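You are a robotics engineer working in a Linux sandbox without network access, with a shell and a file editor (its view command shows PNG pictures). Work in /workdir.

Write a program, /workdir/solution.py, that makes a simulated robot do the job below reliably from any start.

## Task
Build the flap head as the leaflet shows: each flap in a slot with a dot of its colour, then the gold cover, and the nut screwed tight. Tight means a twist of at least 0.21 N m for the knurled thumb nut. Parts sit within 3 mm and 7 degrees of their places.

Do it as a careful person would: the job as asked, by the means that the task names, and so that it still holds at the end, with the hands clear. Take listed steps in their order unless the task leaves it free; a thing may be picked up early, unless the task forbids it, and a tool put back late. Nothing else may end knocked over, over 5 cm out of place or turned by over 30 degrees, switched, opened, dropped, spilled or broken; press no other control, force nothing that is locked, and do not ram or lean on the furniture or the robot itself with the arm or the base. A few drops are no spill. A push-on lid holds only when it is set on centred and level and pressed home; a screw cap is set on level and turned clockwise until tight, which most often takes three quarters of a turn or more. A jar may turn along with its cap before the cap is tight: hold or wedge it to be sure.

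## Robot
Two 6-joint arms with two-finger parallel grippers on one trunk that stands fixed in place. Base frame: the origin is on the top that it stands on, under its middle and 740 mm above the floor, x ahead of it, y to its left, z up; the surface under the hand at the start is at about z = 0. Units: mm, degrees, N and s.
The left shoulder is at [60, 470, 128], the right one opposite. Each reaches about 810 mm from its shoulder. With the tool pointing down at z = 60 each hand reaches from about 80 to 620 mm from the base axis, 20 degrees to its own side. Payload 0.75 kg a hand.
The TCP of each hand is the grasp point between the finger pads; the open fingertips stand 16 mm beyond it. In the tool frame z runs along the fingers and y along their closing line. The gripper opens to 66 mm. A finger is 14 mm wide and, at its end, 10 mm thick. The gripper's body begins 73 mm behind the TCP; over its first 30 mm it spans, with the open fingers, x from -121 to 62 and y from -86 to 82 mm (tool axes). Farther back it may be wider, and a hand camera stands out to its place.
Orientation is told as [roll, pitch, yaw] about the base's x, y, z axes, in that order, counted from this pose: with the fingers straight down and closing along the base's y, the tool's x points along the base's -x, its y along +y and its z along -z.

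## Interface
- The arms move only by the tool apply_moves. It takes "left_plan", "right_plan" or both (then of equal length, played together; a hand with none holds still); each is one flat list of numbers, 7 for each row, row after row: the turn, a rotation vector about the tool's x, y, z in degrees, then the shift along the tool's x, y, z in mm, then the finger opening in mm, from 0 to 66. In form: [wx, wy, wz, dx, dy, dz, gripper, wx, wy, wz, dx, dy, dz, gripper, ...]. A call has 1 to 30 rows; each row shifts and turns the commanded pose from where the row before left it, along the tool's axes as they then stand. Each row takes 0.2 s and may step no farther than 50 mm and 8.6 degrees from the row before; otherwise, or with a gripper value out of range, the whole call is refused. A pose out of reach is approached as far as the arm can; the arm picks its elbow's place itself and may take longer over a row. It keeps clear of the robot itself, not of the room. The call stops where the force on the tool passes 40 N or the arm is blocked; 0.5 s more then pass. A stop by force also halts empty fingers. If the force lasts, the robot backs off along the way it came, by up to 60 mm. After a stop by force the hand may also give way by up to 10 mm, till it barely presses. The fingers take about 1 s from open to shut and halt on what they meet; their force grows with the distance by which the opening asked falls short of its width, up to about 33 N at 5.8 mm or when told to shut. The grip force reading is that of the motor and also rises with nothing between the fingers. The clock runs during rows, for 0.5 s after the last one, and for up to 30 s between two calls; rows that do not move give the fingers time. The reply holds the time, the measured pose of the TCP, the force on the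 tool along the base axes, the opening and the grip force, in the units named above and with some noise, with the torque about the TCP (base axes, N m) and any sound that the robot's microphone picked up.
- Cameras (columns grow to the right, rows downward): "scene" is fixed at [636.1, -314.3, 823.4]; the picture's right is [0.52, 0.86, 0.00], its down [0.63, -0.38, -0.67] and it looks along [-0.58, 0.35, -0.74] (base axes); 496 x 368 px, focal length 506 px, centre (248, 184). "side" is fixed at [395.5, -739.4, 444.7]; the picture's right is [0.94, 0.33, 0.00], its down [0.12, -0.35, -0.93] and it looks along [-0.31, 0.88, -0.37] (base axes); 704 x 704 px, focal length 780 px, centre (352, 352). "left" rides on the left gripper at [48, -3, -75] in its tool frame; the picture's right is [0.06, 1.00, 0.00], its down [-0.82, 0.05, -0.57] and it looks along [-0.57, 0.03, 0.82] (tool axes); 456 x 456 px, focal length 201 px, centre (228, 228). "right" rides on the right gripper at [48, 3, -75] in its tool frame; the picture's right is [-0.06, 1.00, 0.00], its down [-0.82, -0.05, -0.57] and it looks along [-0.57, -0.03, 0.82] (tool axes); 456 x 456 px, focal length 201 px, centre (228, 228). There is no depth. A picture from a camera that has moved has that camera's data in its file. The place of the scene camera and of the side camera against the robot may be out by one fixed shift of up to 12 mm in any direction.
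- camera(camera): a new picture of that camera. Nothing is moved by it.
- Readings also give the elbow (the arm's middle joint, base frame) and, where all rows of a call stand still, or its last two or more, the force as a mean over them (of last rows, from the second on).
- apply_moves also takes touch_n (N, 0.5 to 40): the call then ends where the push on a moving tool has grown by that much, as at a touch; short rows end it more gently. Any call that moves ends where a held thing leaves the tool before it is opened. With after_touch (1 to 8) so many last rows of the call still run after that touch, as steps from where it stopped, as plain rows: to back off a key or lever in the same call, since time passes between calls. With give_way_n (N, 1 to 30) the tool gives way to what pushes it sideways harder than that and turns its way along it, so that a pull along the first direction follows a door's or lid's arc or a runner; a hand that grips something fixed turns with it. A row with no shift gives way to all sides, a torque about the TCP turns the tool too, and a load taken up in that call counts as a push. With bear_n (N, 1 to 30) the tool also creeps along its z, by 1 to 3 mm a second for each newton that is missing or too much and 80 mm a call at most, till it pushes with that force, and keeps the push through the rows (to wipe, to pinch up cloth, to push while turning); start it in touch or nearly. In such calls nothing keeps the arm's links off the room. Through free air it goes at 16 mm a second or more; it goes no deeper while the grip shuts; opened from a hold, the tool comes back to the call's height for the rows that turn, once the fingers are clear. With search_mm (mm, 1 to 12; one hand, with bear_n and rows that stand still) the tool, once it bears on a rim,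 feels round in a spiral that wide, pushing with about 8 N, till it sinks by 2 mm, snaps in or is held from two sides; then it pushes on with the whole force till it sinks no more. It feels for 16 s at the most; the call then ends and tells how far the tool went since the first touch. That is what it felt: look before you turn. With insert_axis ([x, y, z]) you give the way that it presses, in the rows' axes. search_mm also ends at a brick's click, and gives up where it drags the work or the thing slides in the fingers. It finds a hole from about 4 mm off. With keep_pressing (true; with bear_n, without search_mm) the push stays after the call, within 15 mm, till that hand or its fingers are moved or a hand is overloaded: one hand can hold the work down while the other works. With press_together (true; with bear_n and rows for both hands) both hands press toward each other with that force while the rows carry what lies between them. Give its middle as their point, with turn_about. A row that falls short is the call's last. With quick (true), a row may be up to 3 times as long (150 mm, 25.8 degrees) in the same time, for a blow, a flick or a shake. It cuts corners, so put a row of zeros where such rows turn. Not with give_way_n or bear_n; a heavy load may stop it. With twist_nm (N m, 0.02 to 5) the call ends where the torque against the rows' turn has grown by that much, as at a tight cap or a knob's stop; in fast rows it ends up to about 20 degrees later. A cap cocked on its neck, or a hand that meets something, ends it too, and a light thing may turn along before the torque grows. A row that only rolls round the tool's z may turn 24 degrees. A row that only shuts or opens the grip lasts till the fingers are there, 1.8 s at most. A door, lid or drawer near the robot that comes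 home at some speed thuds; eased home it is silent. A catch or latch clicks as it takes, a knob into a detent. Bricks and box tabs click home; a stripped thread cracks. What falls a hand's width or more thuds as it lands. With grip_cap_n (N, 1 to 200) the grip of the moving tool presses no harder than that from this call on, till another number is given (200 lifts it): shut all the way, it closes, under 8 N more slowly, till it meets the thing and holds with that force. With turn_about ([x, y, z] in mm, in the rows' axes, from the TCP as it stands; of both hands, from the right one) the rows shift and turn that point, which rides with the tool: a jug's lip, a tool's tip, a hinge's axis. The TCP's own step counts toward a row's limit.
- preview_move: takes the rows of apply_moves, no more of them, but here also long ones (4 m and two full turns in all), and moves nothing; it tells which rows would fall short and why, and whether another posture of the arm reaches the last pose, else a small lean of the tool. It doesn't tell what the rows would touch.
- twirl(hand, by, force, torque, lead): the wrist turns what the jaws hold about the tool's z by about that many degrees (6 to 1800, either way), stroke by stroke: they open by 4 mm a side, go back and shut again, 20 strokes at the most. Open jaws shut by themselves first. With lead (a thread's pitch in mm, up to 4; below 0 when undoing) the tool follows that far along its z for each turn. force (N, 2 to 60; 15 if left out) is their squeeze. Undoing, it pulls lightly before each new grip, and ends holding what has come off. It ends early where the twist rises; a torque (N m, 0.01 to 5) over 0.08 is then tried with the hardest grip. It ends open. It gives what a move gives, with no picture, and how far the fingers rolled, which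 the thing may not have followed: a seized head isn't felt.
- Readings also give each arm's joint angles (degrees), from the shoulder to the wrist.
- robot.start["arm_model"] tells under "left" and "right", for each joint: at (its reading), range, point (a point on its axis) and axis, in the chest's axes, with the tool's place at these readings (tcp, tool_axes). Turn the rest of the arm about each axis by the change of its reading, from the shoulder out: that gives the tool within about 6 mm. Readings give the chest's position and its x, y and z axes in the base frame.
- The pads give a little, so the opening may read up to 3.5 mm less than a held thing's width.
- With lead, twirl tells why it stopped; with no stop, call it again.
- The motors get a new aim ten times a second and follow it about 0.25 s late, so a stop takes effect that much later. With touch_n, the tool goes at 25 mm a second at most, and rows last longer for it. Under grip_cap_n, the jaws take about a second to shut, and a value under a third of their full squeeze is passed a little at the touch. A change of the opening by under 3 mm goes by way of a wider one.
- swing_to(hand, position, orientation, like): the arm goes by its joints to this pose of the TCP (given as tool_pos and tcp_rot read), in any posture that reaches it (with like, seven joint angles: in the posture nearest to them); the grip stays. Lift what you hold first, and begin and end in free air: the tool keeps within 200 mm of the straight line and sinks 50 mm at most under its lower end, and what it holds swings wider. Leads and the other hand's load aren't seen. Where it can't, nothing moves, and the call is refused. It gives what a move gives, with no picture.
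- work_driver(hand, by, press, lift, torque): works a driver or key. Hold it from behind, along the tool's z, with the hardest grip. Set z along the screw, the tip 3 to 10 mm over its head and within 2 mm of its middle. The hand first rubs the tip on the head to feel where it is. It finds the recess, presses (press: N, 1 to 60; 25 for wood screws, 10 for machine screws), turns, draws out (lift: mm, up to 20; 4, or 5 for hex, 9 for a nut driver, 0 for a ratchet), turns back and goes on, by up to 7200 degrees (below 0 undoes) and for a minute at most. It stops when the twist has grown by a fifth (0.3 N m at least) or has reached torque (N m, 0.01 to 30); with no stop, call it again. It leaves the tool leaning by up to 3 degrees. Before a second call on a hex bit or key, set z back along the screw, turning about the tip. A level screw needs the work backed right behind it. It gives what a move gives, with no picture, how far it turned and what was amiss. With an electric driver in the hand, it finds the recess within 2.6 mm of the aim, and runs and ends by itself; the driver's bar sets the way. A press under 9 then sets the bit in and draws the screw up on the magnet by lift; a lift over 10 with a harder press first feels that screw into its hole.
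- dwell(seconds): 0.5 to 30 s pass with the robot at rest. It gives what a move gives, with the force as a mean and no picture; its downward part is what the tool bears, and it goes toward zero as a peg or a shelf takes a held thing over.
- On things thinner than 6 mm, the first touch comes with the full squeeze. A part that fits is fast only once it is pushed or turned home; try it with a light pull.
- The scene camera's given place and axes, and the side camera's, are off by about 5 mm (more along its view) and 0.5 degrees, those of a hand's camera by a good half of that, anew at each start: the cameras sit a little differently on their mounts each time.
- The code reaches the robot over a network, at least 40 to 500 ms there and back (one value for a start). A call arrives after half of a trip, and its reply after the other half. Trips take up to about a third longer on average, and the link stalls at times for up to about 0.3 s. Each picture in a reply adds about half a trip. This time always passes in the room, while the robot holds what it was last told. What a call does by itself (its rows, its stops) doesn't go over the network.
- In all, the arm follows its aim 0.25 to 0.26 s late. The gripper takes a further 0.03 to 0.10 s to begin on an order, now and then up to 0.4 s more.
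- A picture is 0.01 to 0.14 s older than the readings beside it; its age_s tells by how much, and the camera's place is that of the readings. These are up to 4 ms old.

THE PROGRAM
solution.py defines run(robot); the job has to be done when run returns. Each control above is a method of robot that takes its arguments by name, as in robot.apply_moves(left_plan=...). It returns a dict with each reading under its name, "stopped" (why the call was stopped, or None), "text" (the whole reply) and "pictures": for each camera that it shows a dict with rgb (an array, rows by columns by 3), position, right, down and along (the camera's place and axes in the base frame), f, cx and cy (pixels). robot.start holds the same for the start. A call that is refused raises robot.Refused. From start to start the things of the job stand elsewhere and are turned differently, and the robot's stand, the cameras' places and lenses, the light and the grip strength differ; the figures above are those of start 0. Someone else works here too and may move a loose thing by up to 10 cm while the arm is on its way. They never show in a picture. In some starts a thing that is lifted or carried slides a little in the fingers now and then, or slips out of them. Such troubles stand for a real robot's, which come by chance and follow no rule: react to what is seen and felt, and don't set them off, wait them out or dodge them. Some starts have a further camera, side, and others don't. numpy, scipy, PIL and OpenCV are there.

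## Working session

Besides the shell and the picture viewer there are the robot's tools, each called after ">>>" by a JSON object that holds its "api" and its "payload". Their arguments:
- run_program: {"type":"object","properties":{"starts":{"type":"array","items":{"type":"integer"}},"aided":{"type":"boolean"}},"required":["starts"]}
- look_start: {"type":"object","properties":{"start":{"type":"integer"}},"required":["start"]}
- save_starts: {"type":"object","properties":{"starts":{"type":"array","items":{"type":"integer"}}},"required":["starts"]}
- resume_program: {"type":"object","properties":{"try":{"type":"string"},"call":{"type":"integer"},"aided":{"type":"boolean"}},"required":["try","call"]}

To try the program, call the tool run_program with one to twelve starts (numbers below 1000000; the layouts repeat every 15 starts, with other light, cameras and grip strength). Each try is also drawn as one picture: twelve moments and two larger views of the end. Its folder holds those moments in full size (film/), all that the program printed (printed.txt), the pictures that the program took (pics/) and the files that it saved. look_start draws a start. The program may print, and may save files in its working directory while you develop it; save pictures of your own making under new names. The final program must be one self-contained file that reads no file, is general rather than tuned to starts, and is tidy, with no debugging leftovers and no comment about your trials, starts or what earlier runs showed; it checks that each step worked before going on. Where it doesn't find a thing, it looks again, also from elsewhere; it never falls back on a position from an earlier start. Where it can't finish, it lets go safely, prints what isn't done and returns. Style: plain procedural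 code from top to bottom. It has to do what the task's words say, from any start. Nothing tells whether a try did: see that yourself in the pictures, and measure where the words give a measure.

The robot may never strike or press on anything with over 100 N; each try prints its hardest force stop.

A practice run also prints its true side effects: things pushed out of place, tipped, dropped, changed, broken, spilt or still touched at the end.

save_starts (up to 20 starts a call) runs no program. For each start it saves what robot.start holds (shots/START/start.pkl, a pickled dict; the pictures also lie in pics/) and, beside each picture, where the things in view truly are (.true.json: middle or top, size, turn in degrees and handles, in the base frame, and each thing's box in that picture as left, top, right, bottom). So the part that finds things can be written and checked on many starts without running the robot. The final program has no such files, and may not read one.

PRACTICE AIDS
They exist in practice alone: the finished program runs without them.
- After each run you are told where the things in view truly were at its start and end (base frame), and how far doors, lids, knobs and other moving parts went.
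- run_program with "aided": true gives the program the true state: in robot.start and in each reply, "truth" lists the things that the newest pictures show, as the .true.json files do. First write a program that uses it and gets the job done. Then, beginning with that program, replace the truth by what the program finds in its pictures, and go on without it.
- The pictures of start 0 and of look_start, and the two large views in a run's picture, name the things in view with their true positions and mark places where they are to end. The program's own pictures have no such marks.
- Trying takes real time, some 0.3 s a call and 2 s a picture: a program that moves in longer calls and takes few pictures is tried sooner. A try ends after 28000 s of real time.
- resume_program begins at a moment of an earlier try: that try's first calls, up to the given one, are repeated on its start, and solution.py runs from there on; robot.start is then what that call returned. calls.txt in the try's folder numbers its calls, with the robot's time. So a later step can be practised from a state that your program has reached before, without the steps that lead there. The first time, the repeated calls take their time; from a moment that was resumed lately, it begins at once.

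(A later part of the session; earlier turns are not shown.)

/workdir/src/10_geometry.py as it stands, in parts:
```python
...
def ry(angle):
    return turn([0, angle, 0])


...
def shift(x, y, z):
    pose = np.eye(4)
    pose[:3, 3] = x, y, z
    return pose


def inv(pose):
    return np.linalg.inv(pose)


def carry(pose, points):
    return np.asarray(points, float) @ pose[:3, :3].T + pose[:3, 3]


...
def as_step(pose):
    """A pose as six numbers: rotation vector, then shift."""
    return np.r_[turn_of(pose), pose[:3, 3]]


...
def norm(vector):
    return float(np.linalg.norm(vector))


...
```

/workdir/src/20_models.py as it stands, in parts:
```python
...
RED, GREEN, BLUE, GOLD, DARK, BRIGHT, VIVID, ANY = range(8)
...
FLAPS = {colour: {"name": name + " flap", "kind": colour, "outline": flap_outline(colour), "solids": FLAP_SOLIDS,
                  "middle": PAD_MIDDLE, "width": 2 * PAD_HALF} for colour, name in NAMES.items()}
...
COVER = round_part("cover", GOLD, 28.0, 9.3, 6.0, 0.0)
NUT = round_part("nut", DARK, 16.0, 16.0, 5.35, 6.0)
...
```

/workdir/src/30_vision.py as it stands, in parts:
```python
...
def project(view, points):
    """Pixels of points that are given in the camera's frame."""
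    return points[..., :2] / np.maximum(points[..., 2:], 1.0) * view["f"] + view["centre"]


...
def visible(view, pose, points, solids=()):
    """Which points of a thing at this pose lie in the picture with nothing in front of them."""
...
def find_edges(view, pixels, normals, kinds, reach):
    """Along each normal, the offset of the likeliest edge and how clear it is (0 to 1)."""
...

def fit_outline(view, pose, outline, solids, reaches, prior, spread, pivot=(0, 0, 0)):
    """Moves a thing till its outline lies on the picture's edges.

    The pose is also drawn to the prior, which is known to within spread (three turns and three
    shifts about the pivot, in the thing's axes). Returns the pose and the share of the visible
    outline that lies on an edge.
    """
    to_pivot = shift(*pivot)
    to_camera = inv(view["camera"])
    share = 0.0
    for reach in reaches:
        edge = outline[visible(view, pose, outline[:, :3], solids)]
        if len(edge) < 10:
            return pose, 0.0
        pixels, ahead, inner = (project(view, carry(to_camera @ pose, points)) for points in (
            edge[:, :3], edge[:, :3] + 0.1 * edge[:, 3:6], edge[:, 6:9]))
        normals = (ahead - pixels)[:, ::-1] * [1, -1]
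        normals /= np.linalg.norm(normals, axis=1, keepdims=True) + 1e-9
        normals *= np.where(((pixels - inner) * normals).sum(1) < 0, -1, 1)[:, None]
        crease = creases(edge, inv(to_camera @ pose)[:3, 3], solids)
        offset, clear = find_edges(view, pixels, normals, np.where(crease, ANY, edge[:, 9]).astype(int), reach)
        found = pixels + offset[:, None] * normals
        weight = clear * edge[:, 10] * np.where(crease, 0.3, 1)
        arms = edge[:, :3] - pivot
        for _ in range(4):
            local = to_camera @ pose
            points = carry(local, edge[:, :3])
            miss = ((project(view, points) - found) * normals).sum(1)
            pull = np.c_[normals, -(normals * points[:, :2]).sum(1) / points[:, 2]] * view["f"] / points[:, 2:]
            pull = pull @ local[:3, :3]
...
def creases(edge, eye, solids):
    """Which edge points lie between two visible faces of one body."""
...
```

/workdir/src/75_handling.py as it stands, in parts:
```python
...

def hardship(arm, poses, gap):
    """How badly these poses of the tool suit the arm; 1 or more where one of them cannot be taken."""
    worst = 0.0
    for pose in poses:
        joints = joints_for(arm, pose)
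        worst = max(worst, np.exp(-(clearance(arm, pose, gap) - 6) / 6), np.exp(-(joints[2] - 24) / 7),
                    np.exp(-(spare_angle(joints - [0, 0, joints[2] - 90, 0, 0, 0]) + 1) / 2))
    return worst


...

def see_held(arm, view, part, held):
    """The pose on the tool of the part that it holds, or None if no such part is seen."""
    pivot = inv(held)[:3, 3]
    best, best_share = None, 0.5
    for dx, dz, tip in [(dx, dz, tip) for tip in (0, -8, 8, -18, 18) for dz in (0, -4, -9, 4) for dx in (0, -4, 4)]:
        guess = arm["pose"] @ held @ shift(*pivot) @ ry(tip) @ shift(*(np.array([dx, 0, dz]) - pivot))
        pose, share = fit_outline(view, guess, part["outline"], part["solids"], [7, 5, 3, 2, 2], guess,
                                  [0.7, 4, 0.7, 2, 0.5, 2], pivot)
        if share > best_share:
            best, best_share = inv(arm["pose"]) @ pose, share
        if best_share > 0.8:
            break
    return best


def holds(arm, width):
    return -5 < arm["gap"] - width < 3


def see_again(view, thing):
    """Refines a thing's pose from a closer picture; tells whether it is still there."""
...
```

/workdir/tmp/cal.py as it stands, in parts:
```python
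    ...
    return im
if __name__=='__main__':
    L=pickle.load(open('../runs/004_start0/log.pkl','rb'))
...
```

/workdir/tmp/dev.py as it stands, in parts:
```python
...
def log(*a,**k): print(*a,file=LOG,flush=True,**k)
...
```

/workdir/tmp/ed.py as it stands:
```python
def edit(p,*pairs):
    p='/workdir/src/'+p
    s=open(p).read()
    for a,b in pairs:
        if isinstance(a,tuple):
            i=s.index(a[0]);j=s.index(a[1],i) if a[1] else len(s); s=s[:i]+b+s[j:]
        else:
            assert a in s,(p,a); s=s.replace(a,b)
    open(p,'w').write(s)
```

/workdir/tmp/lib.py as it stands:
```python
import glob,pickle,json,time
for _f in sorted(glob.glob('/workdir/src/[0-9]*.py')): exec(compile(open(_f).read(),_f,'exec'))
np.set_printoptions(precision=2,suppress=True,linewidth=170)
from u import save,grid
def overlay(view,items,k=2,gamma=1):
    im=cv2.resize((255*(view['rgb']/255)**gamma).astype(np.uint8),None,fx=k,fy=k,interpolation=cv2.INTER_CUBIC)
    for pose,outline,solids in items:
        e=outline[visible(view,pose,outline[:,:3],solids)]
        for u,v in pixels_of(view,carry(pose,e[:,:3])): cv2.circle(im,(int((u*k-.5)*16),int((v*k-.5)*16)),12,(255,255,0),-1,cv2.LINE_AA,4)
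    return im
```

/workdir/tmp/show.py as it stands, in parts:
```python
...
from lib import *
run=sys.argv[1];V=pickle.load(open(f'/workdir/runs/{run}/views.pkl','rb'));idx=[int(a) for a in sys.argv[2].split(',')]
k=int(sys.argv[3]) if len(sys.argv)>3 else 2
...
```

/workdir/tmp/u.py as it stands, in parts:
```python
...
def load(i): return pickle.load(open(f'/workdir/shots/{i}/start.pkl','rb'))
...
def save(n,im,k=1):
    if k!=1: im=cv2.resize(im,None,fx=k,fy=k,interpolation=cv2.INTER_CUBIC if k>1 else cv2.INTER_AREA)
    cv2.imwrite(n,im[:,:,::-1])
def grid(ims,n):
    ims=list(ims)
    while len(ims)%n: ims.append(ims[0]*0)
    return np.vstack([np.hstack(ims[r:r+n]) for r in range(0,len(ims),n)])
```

View /workdir/tmp/z1.png

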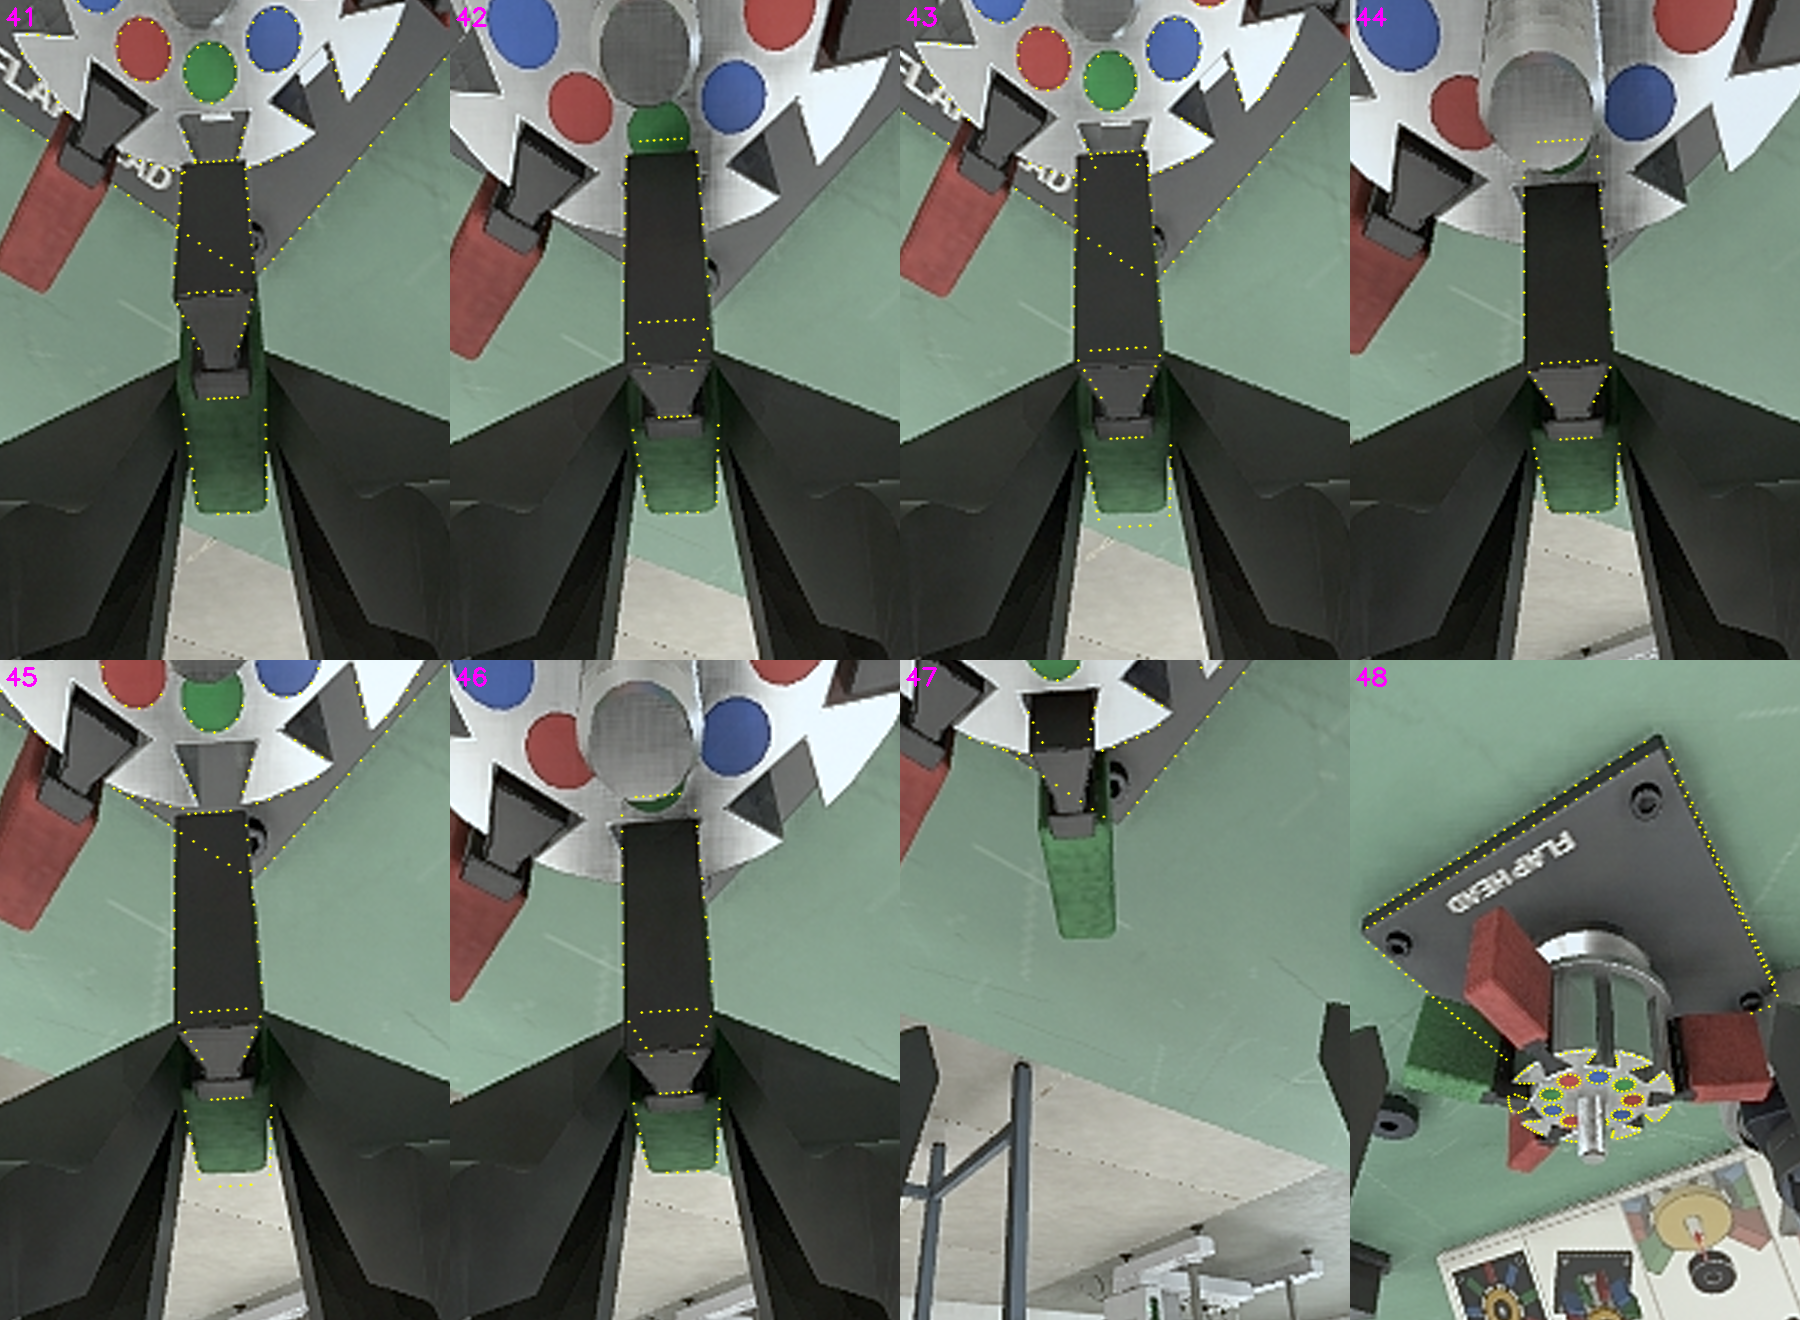

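View /workdir/tmp/z.png

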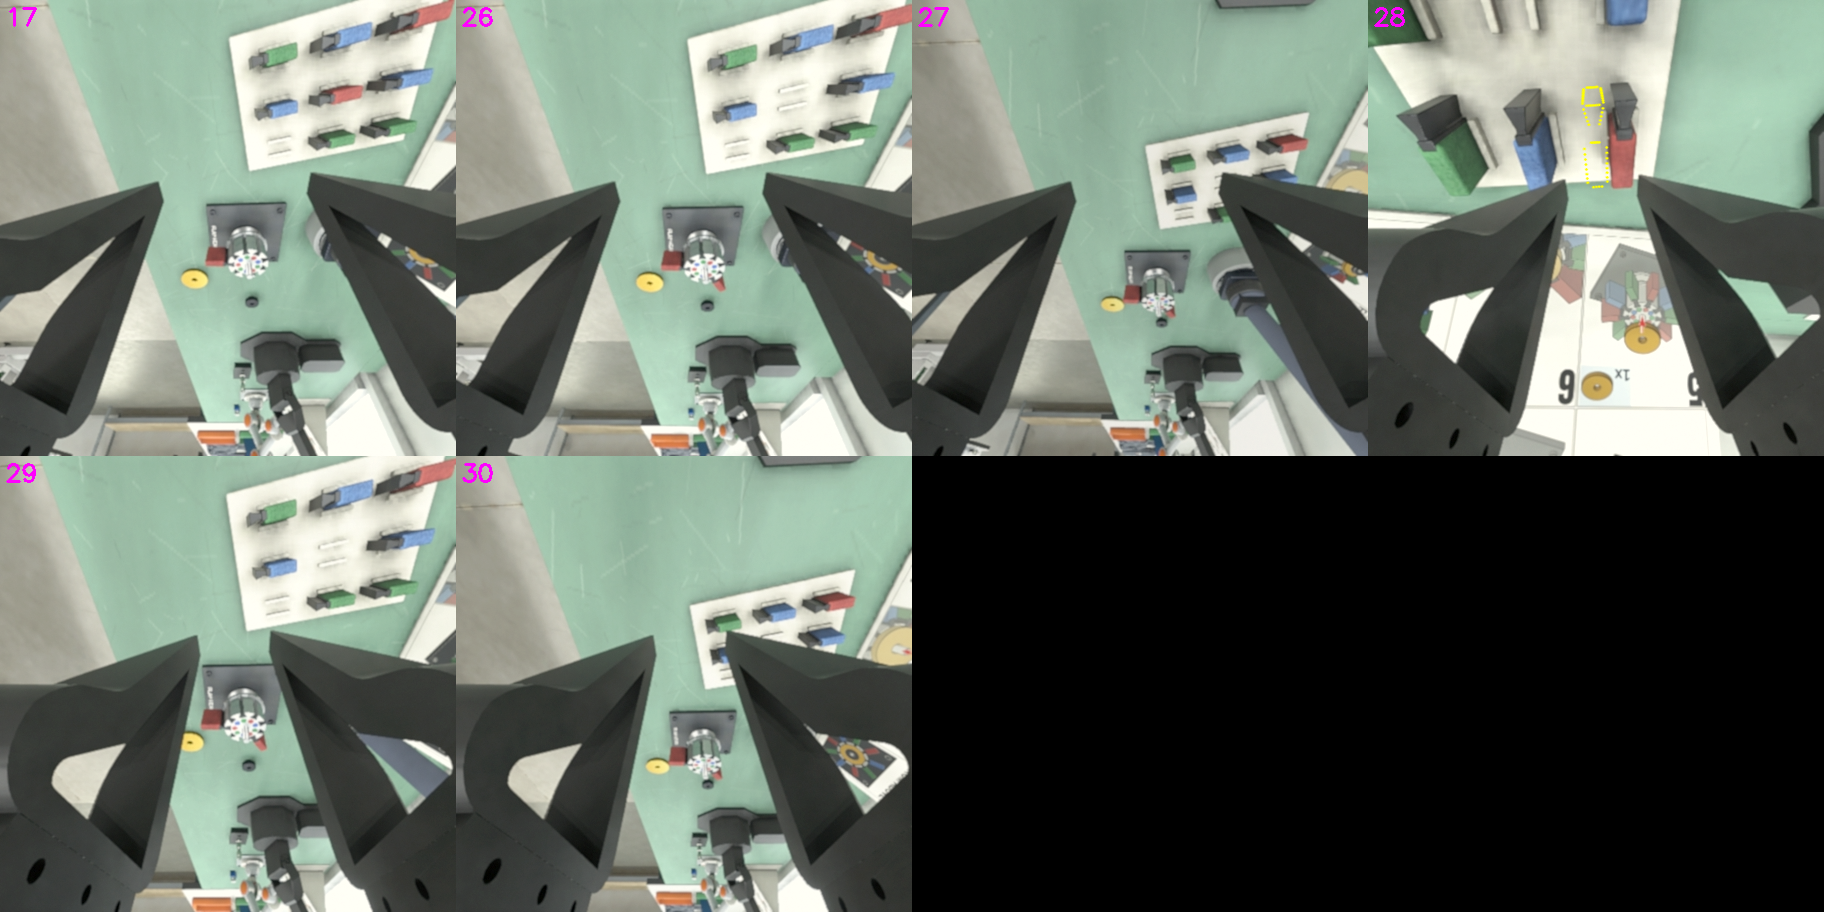

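```bash
cd /workdir/tmp; cat > t.py <<'EOF'
import glob,re,numpy as np
np.set_printoptions(precision=2,suppress=True,linewidth=170)
def nums(s): return [float(x) for x in re.findall(r'-?\d+\.?\d*(?:e-?\d+)?',s)]
ok=[];bad=[];first=[]
for f in sorted(glob.glob('/workdir/runs/019_*/printed.txt')+glob.glob('/workdir/runs/020_*/log.txt')):
    if '020_start9' in f: continue
    slot=None;seq=[]
    for l in open(f):
        l=re.sub(r' *\[view \d+ t=\d+\]','',l).strip();w=l.split()
        if not w: continue
        if w[0]=='SLOT': slot=int(w[1]);lean=nums(l.split('cost')[1])[2];seq=[]
        if w[0]=='FETCH': slot=None
        if w[0]=='land' and slot is not None:
            n=nums(l);a=np.radians(40*slot+(180 if 'start7' in f else 0));m=np.array(n[1:4])
            r=np.array([m[0]*np.cos(a)+m[1]*np.sin(a),-m[0]*np.sin(a)+m[1]*np.cos(a),m[2]])
            seq.append(r)
            if n[0]==0: first.append(m)
            if n[0]<3: (ok if m[2]<-2.5 else bad).append(np.r_[r,n[6]])
            if n[0]==3: print(f.split('/')[-2],slot,lean,*seq[-4:])
ok=np.array(ok);bad=np.array(bad);first=np.array(first)
print(len(ok),len(bad),'first',first.mean(0),first.std(0))
print('ok',ok.mean(0),ok.std(0),ok.min(0),ok.max(0))
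print(' '.join(str(b) for b in bad[np.hypot(bad[:,0],bad[:,1])<1.3]))
EOF
python t.py
```

```text
019_start1 1 -15.0 [ 1.31 -0.01 -0.08] [ 1.02  0.08 -0.61] [1.21 1.11 0.85] [  1.65   0.22 -23.9 ]
019_start2 3 -5.0 [ 2.38 -0.4  -0.02] [-0.12 -0.45  0.02] [-0.45 -0.49 -0.08] [ 7.7   0.87 -9.57]
019_start5 5 -10.0 [-0.22  0.23 -1.43] [-0.23  0.24 -1.43] [ 0.65 -0.13 -1.29] [ -1.05   0.12 -34.77]
019_start7 0 -5.0 [-2.5   2.52  1.76] [1.13 1.11 1.78] [-2.41  0.37  1.1 ] [ -0.45  -1.42 -34.52]
020_start1 3 -15.0 [ 0.6   0.22 -1.  ] [ 0.21  0.13 -1.39] [ 0.56  0.11 -1.25] [  2.3    0.07 -22.57]
020_start1 4 -15.0 [0.05 0.38 0.81] [0.41 0.37 1.03] [ 1.44 -2.01  2.85] [ -1.39  -0.1  -34.08]
020_start6 5 -10.0 [-1.53  1.32 -0.83] [-1.55  1.21 -0.82] [-0.46 -1.65  1.51] [ -0.89   1.28 -34.31]
020_start7 0 -5.0 [-0.43  3.79  1.03] [-0.78 -1.13 -1.47] [2.27 2.47 1.06] [  0.3   -0.84 -25.58]
020_start7 3 -15.0 [-0.82 -0.31 -2.05] [ 0.33 -0.4  -1.17] [0.14 1.8  1.17] [ 6.73  1.2  -4.45]
020_start7 7 -0.0 [-0.92 -1.41 -0.07] [-0.81 -0.26 -0.03] [-0.58  0.69 -0.06] [  2.29   1.51 -31.11]
87 56 first [ 0.2   0.29 -5.11] [1.1  1.16 4.06]
ok [-0.4  -0.02 -7.24  3.28] [0.67 0.62 2.49 1.61] [ -2.15  -1.56 -14.24  -2.2 ] [ 1.64  1.59 -2.69 11.8 ]
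[ 1.02  0.08 -0.61  4.7 ] [-0.12 -0.45  0.02 12.8 ] [-0.45 -0.49 -0.08 12.7 ] [ 1.04 -0.43 -1.02 14.4 ] [-0.22  0.23 -1.43 12.8 ] [-0.23  0.24 -1.43 13.1 ] [ 0.65 -0.13 -1.29 12.7 ] [ 0.6   0.22 -1.   13.1 ] [ 0.21  0.13 -1.39 13.  ] [ 0.56  0.11 -1.25 10.3 ] [ 0.05  0.38  0.81 13.4 ] [ 0.41  0.37  1.03 12.4 ] [ 0.07  0.49 -1.07 12.5 ] [ 0.59  0.95 -1.3  12.7 ] [-0.82 -0.31 -2.05  2.3 ] [ 0.33 -0.4  -1.17  5.8 ] [-0.81 -0.26 -0.03 13.8 ] [-0.58  0.69 -0.06 13.6 ] [-0.01 -0.75  0.8   4.3 ]
```

```bash
cd /workdir/tmp && cat > e.py <<'EOF'
from ed import edit
edit('30_vision.py',
('''def fit_outline(view''','''def match_edges(view, pose, outline, solids, reach):
    """The visible points of an outline: their pixels, normals, offsets to an edge and how clear that is."""
    edge, local = outline[visible(view, pose, outline[:, :3], solids)], inv(view["camera"]) @ pose
    if len(edge) < 10:
        return None
    pixels, ahead, inner = (project(view, carry(local, points)) for points in (
        edge[:, :3], edge[:, :3] + 0.1 * edge[:, 3:6], edge[:, 6:9]))
    normals = (ahead - pixels)[:, ::-1] * [1, -1]
    normals /= np.linalg.norm(normals, axis=1, keepdims=True) + 1e-9
    normals *= np.where(((pixels - inner) * normals).sum(1) < 0, -1, 1)[:, None]
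    crease = creases(edge, inv(local)[:3, 3], solids)
    offset, clear = find_edges(view, pixels, normals, np.where(crease, ANY, edge[:, 9]).astype(int), reach)
    return edge, crease, pixels, normals, offset, clear


def evidence(view, pose, outline, solids):
    """How much of a picture's edges an outline explains, less what it puts where there is none."""
    matched = match_edges(view, pose, outline, solids, 2)
    if matched is None:
        return 0.0
    edge, crease, pixels, normals, offset, clear = matched
    alike = (np.linalg.norm(pixels[:, None] - pixels, axis=2) < 1.5) & (np.abs(normals @ normals.T) > 0.8)
    gain = np.where((clear > 0.1) & (np.abs(offset) < 0.8), 1.0, np.where(crease, -0.2, -0.5))
    return float((gain * edge[:, 10] / alike.sum(1).clip(1)).sum())


def fit_outline(view'''),
(('''        edge = outline[visible(view, pose, outline[:, :3], solids)]
''','''        found = pixels'''),'''        matched = match_edges(view, pose, outline, solids, reach)
        if matched is None:
            return pose, 0.0
        edge, crease, pixels, normals, offset, clear = matched
'''))
edit('75_handling.py',
(('def see_held','def holds'),'''def see_held(arm, view, part, held):
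    """The pose on the tool of the part that it holds, or None if no such part is seen.

    The part may have slid down in the fingers, or tipped about a point just behind them.
    """
    pivot, best, best_score = carry(inv(held), [0, 0, 4]) + [8, 0, 0], None, 0.0
    for tip, dx, dz in SLIPS:
        guess = arm["pose"] @ held @ shift(*pivot) @ ry(tip) @ shift(*(np.array([dx, 0, dz]) - pivot))
        pose, share = fit_outline(view, guess, part["outline"], part["solids"], [6, 4, 3, 2, 2], guess,
                                  [0.7, 3, 0.7, 1.5, 0.5, 1.5], pivot)
        change = as_step(inv(arm["pose"] @ held @ shift(*pivot)) @ pose @ shift(*pivot))
        score = evidence(view, pose, part["outline"], part["solids"]) - 2 * np.sqrt(norm(change * [1, 0.4, 1, 1, 1, 0.7]))
        if share > 0.45 and score > best_score:
            best, best_score = inv(arm["pose"]) @ pose, score
            if share > 0.8 and norm(change) < 3 and (tip, dx, dz) == SLIPS[0]:
                break
    return best


'''),
('''def hardship''','''SLIPS = [(tip, dx, dz) for tip in (0, 6, -6, 12, -12, 18, 25) for dx, dz in ((0, 0), (0, -4), (0, -8), (0, 4), (-4, 0), (4, 0))]


def hardship'''))
EOF
python e.py; cat > th.py <<'EOF'
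from lib import *
import sys
def held_seq(run):
    V=pickle.load(open(f'/workdir/runs/{run}/views.pkl','rb'));prev=None
    for i,v in enumerate(V):
        for f in v['fits']:
            if f[0]=='again': prev=(inv(v['tool'])@f[1],True)
            if f[0]=='held' and prev is not None:
                part=[p for p in list(FLAPS.values())+[COVER,NUT] if p['outline'].shape==f[2].shape and np.allclose(p['outline'],f[2])][0]
                h=prev[0]
                if prev[1]: h=shift(0,-carry(h,part['middle'])[1],0)@h
                w=dict(v);w['rgb']=v['rgb'].astype(np.float32)
                old=None if f[1] is None else inv(v['tool'])@f[1]
                inn=abs((v['tool']@h)[2,3]-72)<6 and part['width']<20
                if inn: continue
                new=see_held({'pose':v['tool']},w,part,h)
                yield i,w,part,h,old,new
                if new is not None: prev=(new,False)
if __name__=='__main__':
  ims=[]
  for run in sys.argv[1:]:
    t=time.time();n=0
    for i,w,part,h,old,new in held_seq(run):
        n+=1
        d=None if new is None else as_step(inv(h)@new)
        if new is None or old is None or norm(as_step(inv(old)@new))>3.5 or norm(d)>5:
            print(run,i,part['name'],d,None if old is None else as_step(inv(h)@old)[[1,3,5]])
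            im=overlay(w,[] if new is None else [(w['tool']@new,part['outline'],part['solids'])],2,.7)[90*2:270*2,188*2:268*2].copy();cv2.putText(im,run[9:]+':'+str(i),(5,20),0,.6,(255,0,255),2);ims.append(im)
    print(run,n,round(time.time()-t))
  save('z.png',grid(ims[:33],11))
EOF
python th.py 020_start1 020_start9 020_start8 020_start7
```

```text
020_start1 24 red flap [-0.1  10.98 -0.22 -5.16  0.24  7.6 ] [ 15.68 -10.35  11.93]
020_start1 53 green flap None [ 4.26 -2.64  2.14]
020_start1 59 green flap [-0.46 -0.39 -0.04 -0.3   0.01  3.03] [-11.48   8.63  -7.54]
020_start1 61 green flap [ 0.1   0.81  0.07 -0.03  0.   -0.05] [-10.66   9.06 -12.19]
020_start1 63 green flap [-0.04  3.01 -0.   -0.98 -0.01 -1.64] [-11.39   8.66 -10.23]
020_start1 76 blue flap [-0.15 10.51 -0.26 -6.01  0.11  3.43] [ 0.91 -0.98  0.77]
020_start1 44 35
020_start9 43 green flap [ 0.08 13.31 -0.17 -4.89  0.08  9.32] [ 9.49 -5.18 10.12]
020_start9 45 green flap [ 0.48 10.08 -0.22 -5.12  0.41  7.47] [-3.45 -0.61  0.85]
020_start9 55 green flap [-0.22 -0.18  0.26  0.79 -0.24 -2.14] [11.1  -9.8   5.74]
020_start9 56 green flap [ 0.13 20.17 -0.44 -8.15  0.36 16.3 ] [ 27.47 -11.55  17.26]
020_start9 57 green flap [-0.07 -1.43  0.35  2.67 -0.31 -1.08] [ 6.48 -1.94  4.2 ]
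020_start9 58 green flap [-0.26 15.09  0.38 -6.18 -0.54  9.66] [ 21.79 -12.53  11.99]
020_start9 72 green flap [ 0.08  7.75  0.37 -3.03 -0.24  5.71] [ 7.78 -2.98  5.63]
020_start9 73 green flap [-0.09 17.12 -0.41 -6.98  0.33 13.16] [ 3.3  -3.53  6.71]
020_start9 83 green flap [-0.02  6.32  0.49 -2.54 -0.43  3.89] [10.72 -6.91  7.36]
020_start9 84 green flap [-0.38 11.81  0.51 -4.52 -0.38  8.42] [11.84 -4.54  8.45]
020_start9 30 24
020_start8 51 green flap [ 0.14  8.68 -0.4   0.61  0.31  5.9 ] [13.38 -5.4   9.8 ]
020_start8 52 green flap [-0.09 -9.2   0.34  0.21 -0.34 -5.7 ] [-11.03   0.75  -6.55]
020_start8 55 green flap [ 0.16 -5.43 -0.38  5.83  0.4  -3.22] [13.95 -5.09  9.54]
020_start8 98 blue flap [-0.34 -0.99  0.03  0.82 -0.15 -0.66] [ 3.16 -0.8  -0.93]
020_start8 44 29
020_start7 17 red flap [ 0.45  6.06  0.23 -5.75  0.04  6.07] [ 3.81 -2.05  2.26]
020_start7 26 red flap [-0.    9.5  -0.03 -4.12  0.01  6.84] [ 9.5  -4.17  6.93]
020_start7 45 green flap [-0.03  6.77  0.54 -5.6  -0.65  4.25] [ 1.59 -1.21  1.22]
020_start7 90 blue flap [-0.21 -7.74  0.28  6.48 -0.51 -4.01] [-0.73 -1.3   2.27]
020_start7 40 35
```

View /workdir/tmp/z.png

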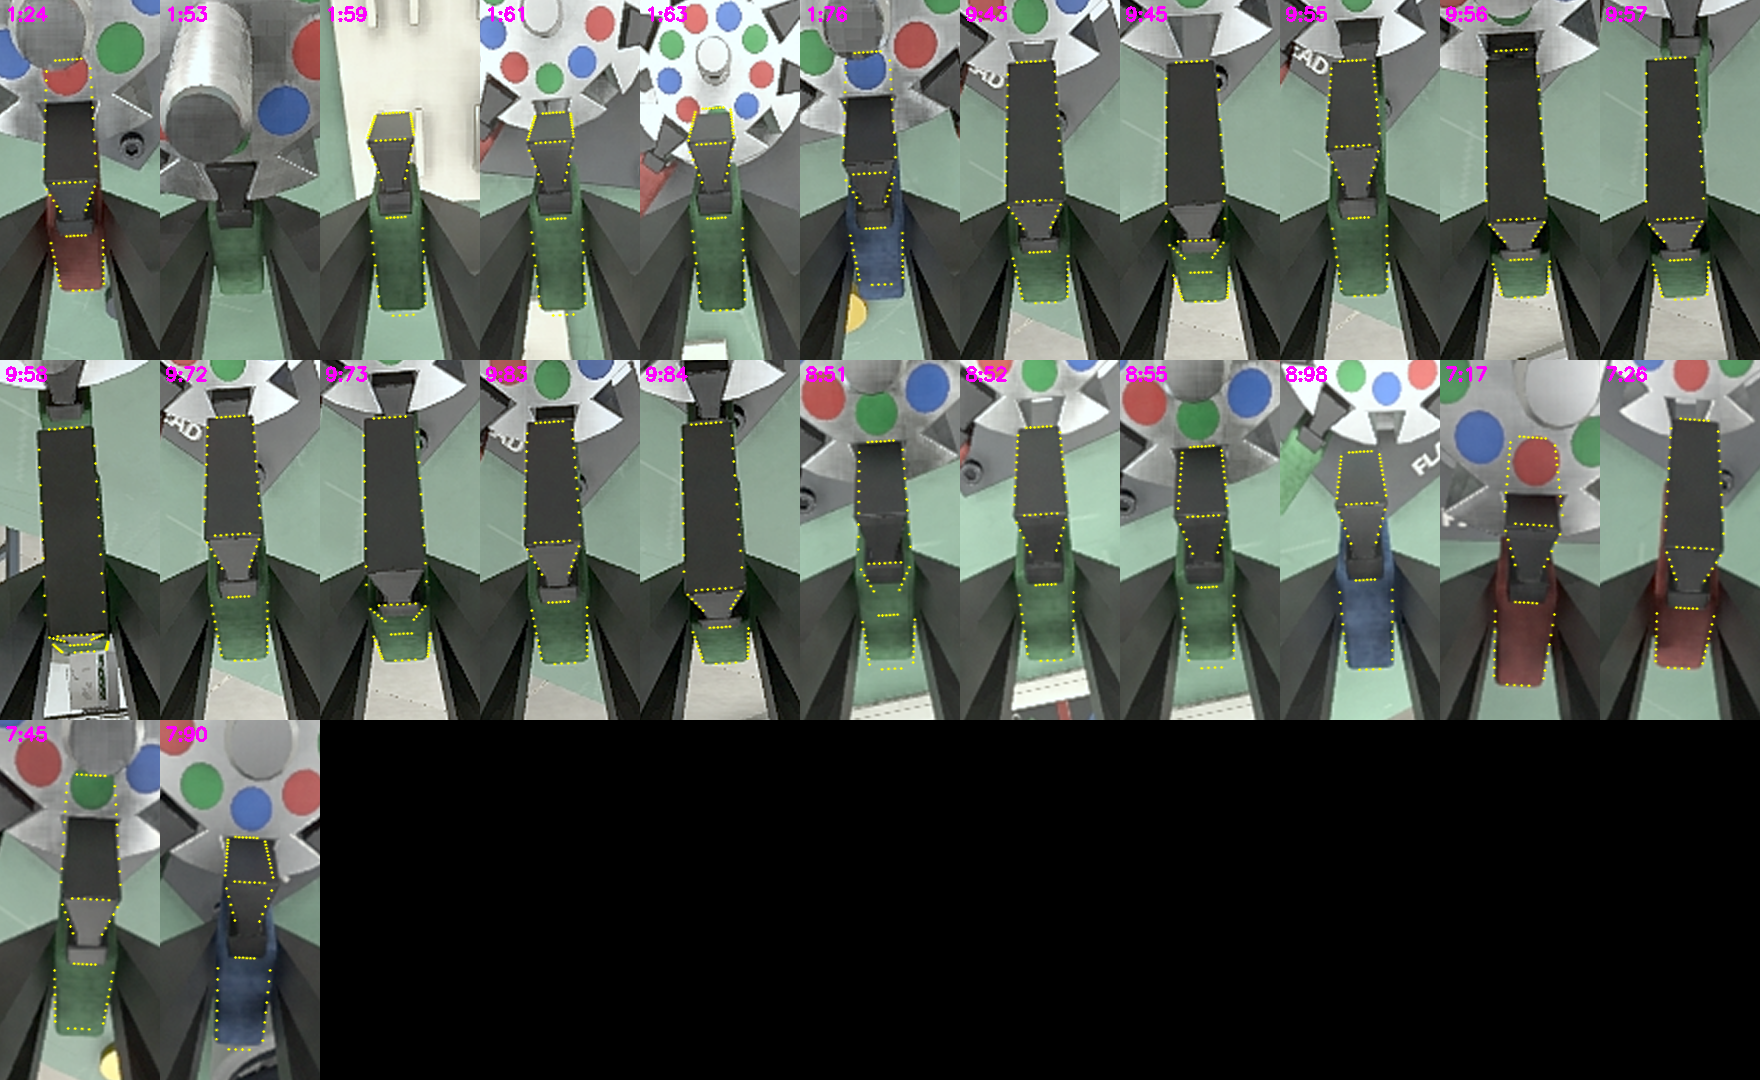

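```bash
cd /workdir/tmp && python - <<'EOF'
s=open('th.py').read()
s=s.replace("prev=None\n","prev=None\n    import re;skip={int(a) for a in re.findall(r'view (\\d+) t=\\d+\\]   in ',open(f'/workdir/runs/{run}/log.txt').read())}\n")
s=s.replace("inn=abs((v['tool']@h)[2,3]-72)<6 and part['width']<20","inn=i in skip")
open('th.py','w').write(s)
EOF
python th.py 020_start1 020_start9 020_start8 020_start7 020_start4 020_start6 020_start10 020_start2
```

```text
020_start1 25 red flap [-0.03  8.74  0.01 -3.75  0.01  5.51] [ 8.43 -3.81  5.61]
020_start1 59 green flap [-0.46 -0.39 -0.04 -0.3   0.01  3.03] [-11.48   8.63  -7.54]
020_start1 61 green flap [ 0.1   0.81  0.07 -0.03  0.   -0.05] [-10.66   9.06 -12.19]
020_start1 63 green flap [-0.09 -0.09 -0.16  0.05  0.04 -0.14] [-11.9    8.65  -9.19]
020_start1 36 39
020_start9 43 green flap [ 0.08 13.31 -0.17 -4.89  0.08  9.32] [ 9.49 -5.18 10.12]
020_start9 45 green flap [ 0.48 10.08 -0.22 -5.12  0.41  7.47] [-3.45 -0.61  0.85]
020_start9 55 green flap [-0.22 -0.18  0.26  0.79 -0.24 -2.14] [11.1  -9.8   5.74]
020_start9 57 green flap [-0.5  13.78 -0.22 -6.15  0.09 14.68] [26.65 -8.52 20.91]
020_start9 58 green flap [-0.29 20.09  0.54 -5.18 -0.86  9.96] [ 26.75 -11.25  12.76]
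020_start9 72 green flap [ 0.08  7.75  0.37 -3.03 -0.24  5.71] [ 7.78 -2.98  5.63]
020_start9 73 green flap [-0.09 17.12 -0.41 -6.98  0.33 13.16] [ 3.3  -3.53  6.71]
020_start9 83 green flap [-0.02  6.32  0.49 -2.54 -0.43  3.89] [10.72 -6.91  7.36]
020_start9 84 green flap [-0.38 11.81  0.51 -4.52 -0.38  8.42] [11.84 -4.54  8.45]
020_start9 29 34
020_start8 98 blue flap [-0.34 -0.99  0.03  0.82 -0.15 -0.66] [ 3.16 -0.8  -0.93]
020_start8 38 35
020_start7 26 red flap [-0.    9.5  -0.03 -4.12  0.01  6.84] [ 9.5  -4.17  6.93]
020_start7 34 34
020_start4 68 blue flap [-0.54 -4.06 -0.07  1.09 -0.12 -4.69] [-2.63  1.51 -5.78]
020_start4 33 35
020_start6 33 35
020_start10 33 30
020_start2 6 6
```

View /workdir/tmp/z.png

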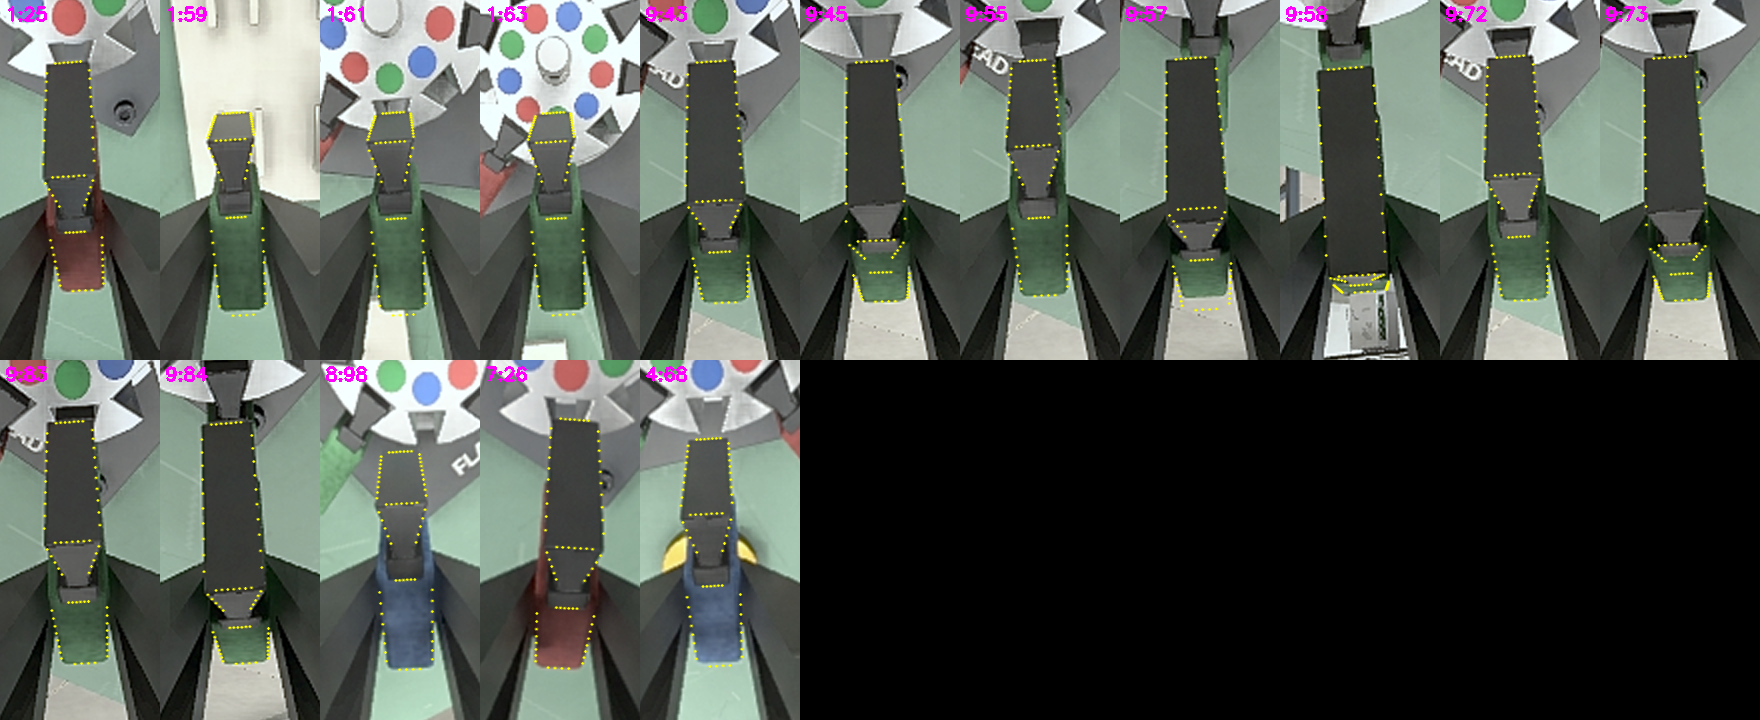

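```bash
cd /workdir/tmp && cat > t.py <<'EOF'
from th import *
ims=[]
for run,want in (('020_start1',59),('020_start9',45),('020_start9',43)):
  for i,w,part,h,old,new in held_seq(run):
    if i!=want: continue
    for nm,p in (('prior',h),('new',new)):
        e,cr,px,n,off,cl=match_edges(w,w['tool']@p,part['outline'],part['solids'],2)
        print(run,i,nm,round(evidence(w,w['tool']@p,part['outline'],part['solids']),1))
        k=0
        while k<len(e):
            j=k
            while j<len(e) and np.allclose(e[j,3:6],e[k,3:6]) and np.allclose(e[j,6:9]-e[j,:3],e[k,6:9]-e[k,:3]): j+=1
            if nm=='prior': print('  ',e[k,:3],j-k,int(cr[k]),np.median(off[k:j]).round(2),np.median(cl[k:j]).round(2))
            k=j
    ims.append(overlay(w,[(w['tool']@h,part['outline'],part['solids'])],5,.6)[110*5:260*5,198*5:258*5])
    break
save('z.png',grid(ims,3))
EOF
python t.py
```

```text
020_start1 59 prior 29.4
   [ 0.   -2.78 34.9 ] 7 1 0.04 1.0
   [16.   -1.95 34.9 ] 6 0 0.38 0.36
   [42.   -2.52 34.3 ] 4 0 0.43 1.0
   [ 1.36  4.25 34.9 ] 5 0 0.94 1.0
   [19.1  5.6 34.3] 8 0 0.6 1.0
   [ 1.36 -4.25 34.9 ] 5 0 0.14 1.0
   [19.1 -5.6 34.3] 8 0 0.26 0.51
   [ 0.   -2.78  0.  ] 7 0 -0.2 1.0
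   [0.   4.64 3.49] 10 0 0.3 1.0
   [ 0.   -4.64  3.49] 10 0 0.06 1.0
020_start1 59 new 36.2
020_start9 45 prior 28.6
   [ 0.   -2.78 34.9 ] 7 1 0.52 0.35
   [16.   -1.95 34.9 ] 6 0 -0.2 0.65
   [42.   -2.52 34.3 ] 4 0 -0.34 1.0
   [ 1.36  4.25 34.9 ] 5 0 -1.28 0.02
   [19.1  5.6 34.3] 8 0 0.02 1.0
   [ 1.36 -4.25 34.9 ] 5 0 -1.78 0.24
   [19.1 -5.6 34.3] 8 0 0.31 1.0
   [ 0.   -2.78  0.  ] 7 0 0.07 1.0
   [0.   4.64 3.49] 10 0 0.78 1.0
   [ 0.   -4.64  3.49] 10 0 0.33 1.0
020_start9 45 new 33.2
020_start9 43 prior -12.9
   [ 0.   -2.78 34.9 ] 7 1 0.02 0.0
   [16.   -1.95 34.9 ] 6 0 -0.19 0.0
   [42.   -2.52 34.3 ] 4 0 -0.08 1.0
   [ 1.36  4.25 34.9 ] 5 0 -0.19 0.0
   [19.1  5.6 34.3] 8 0 0.0 0.52
   [ 1.36 -4.25 34.9 ] 5 0 1.2 0.0
   [19.1 -5.6 34.3] 8 0 0.49 0.01
   [ 0.   -2.78  0.  ] 7 0 0.07 0.0
   [0.   4.64 3.49] 10 0 1.05 1.0
   [ 0.   -4.64  3.49] 10 0 1.22 1.0
020_start9 43 new 30.6
```

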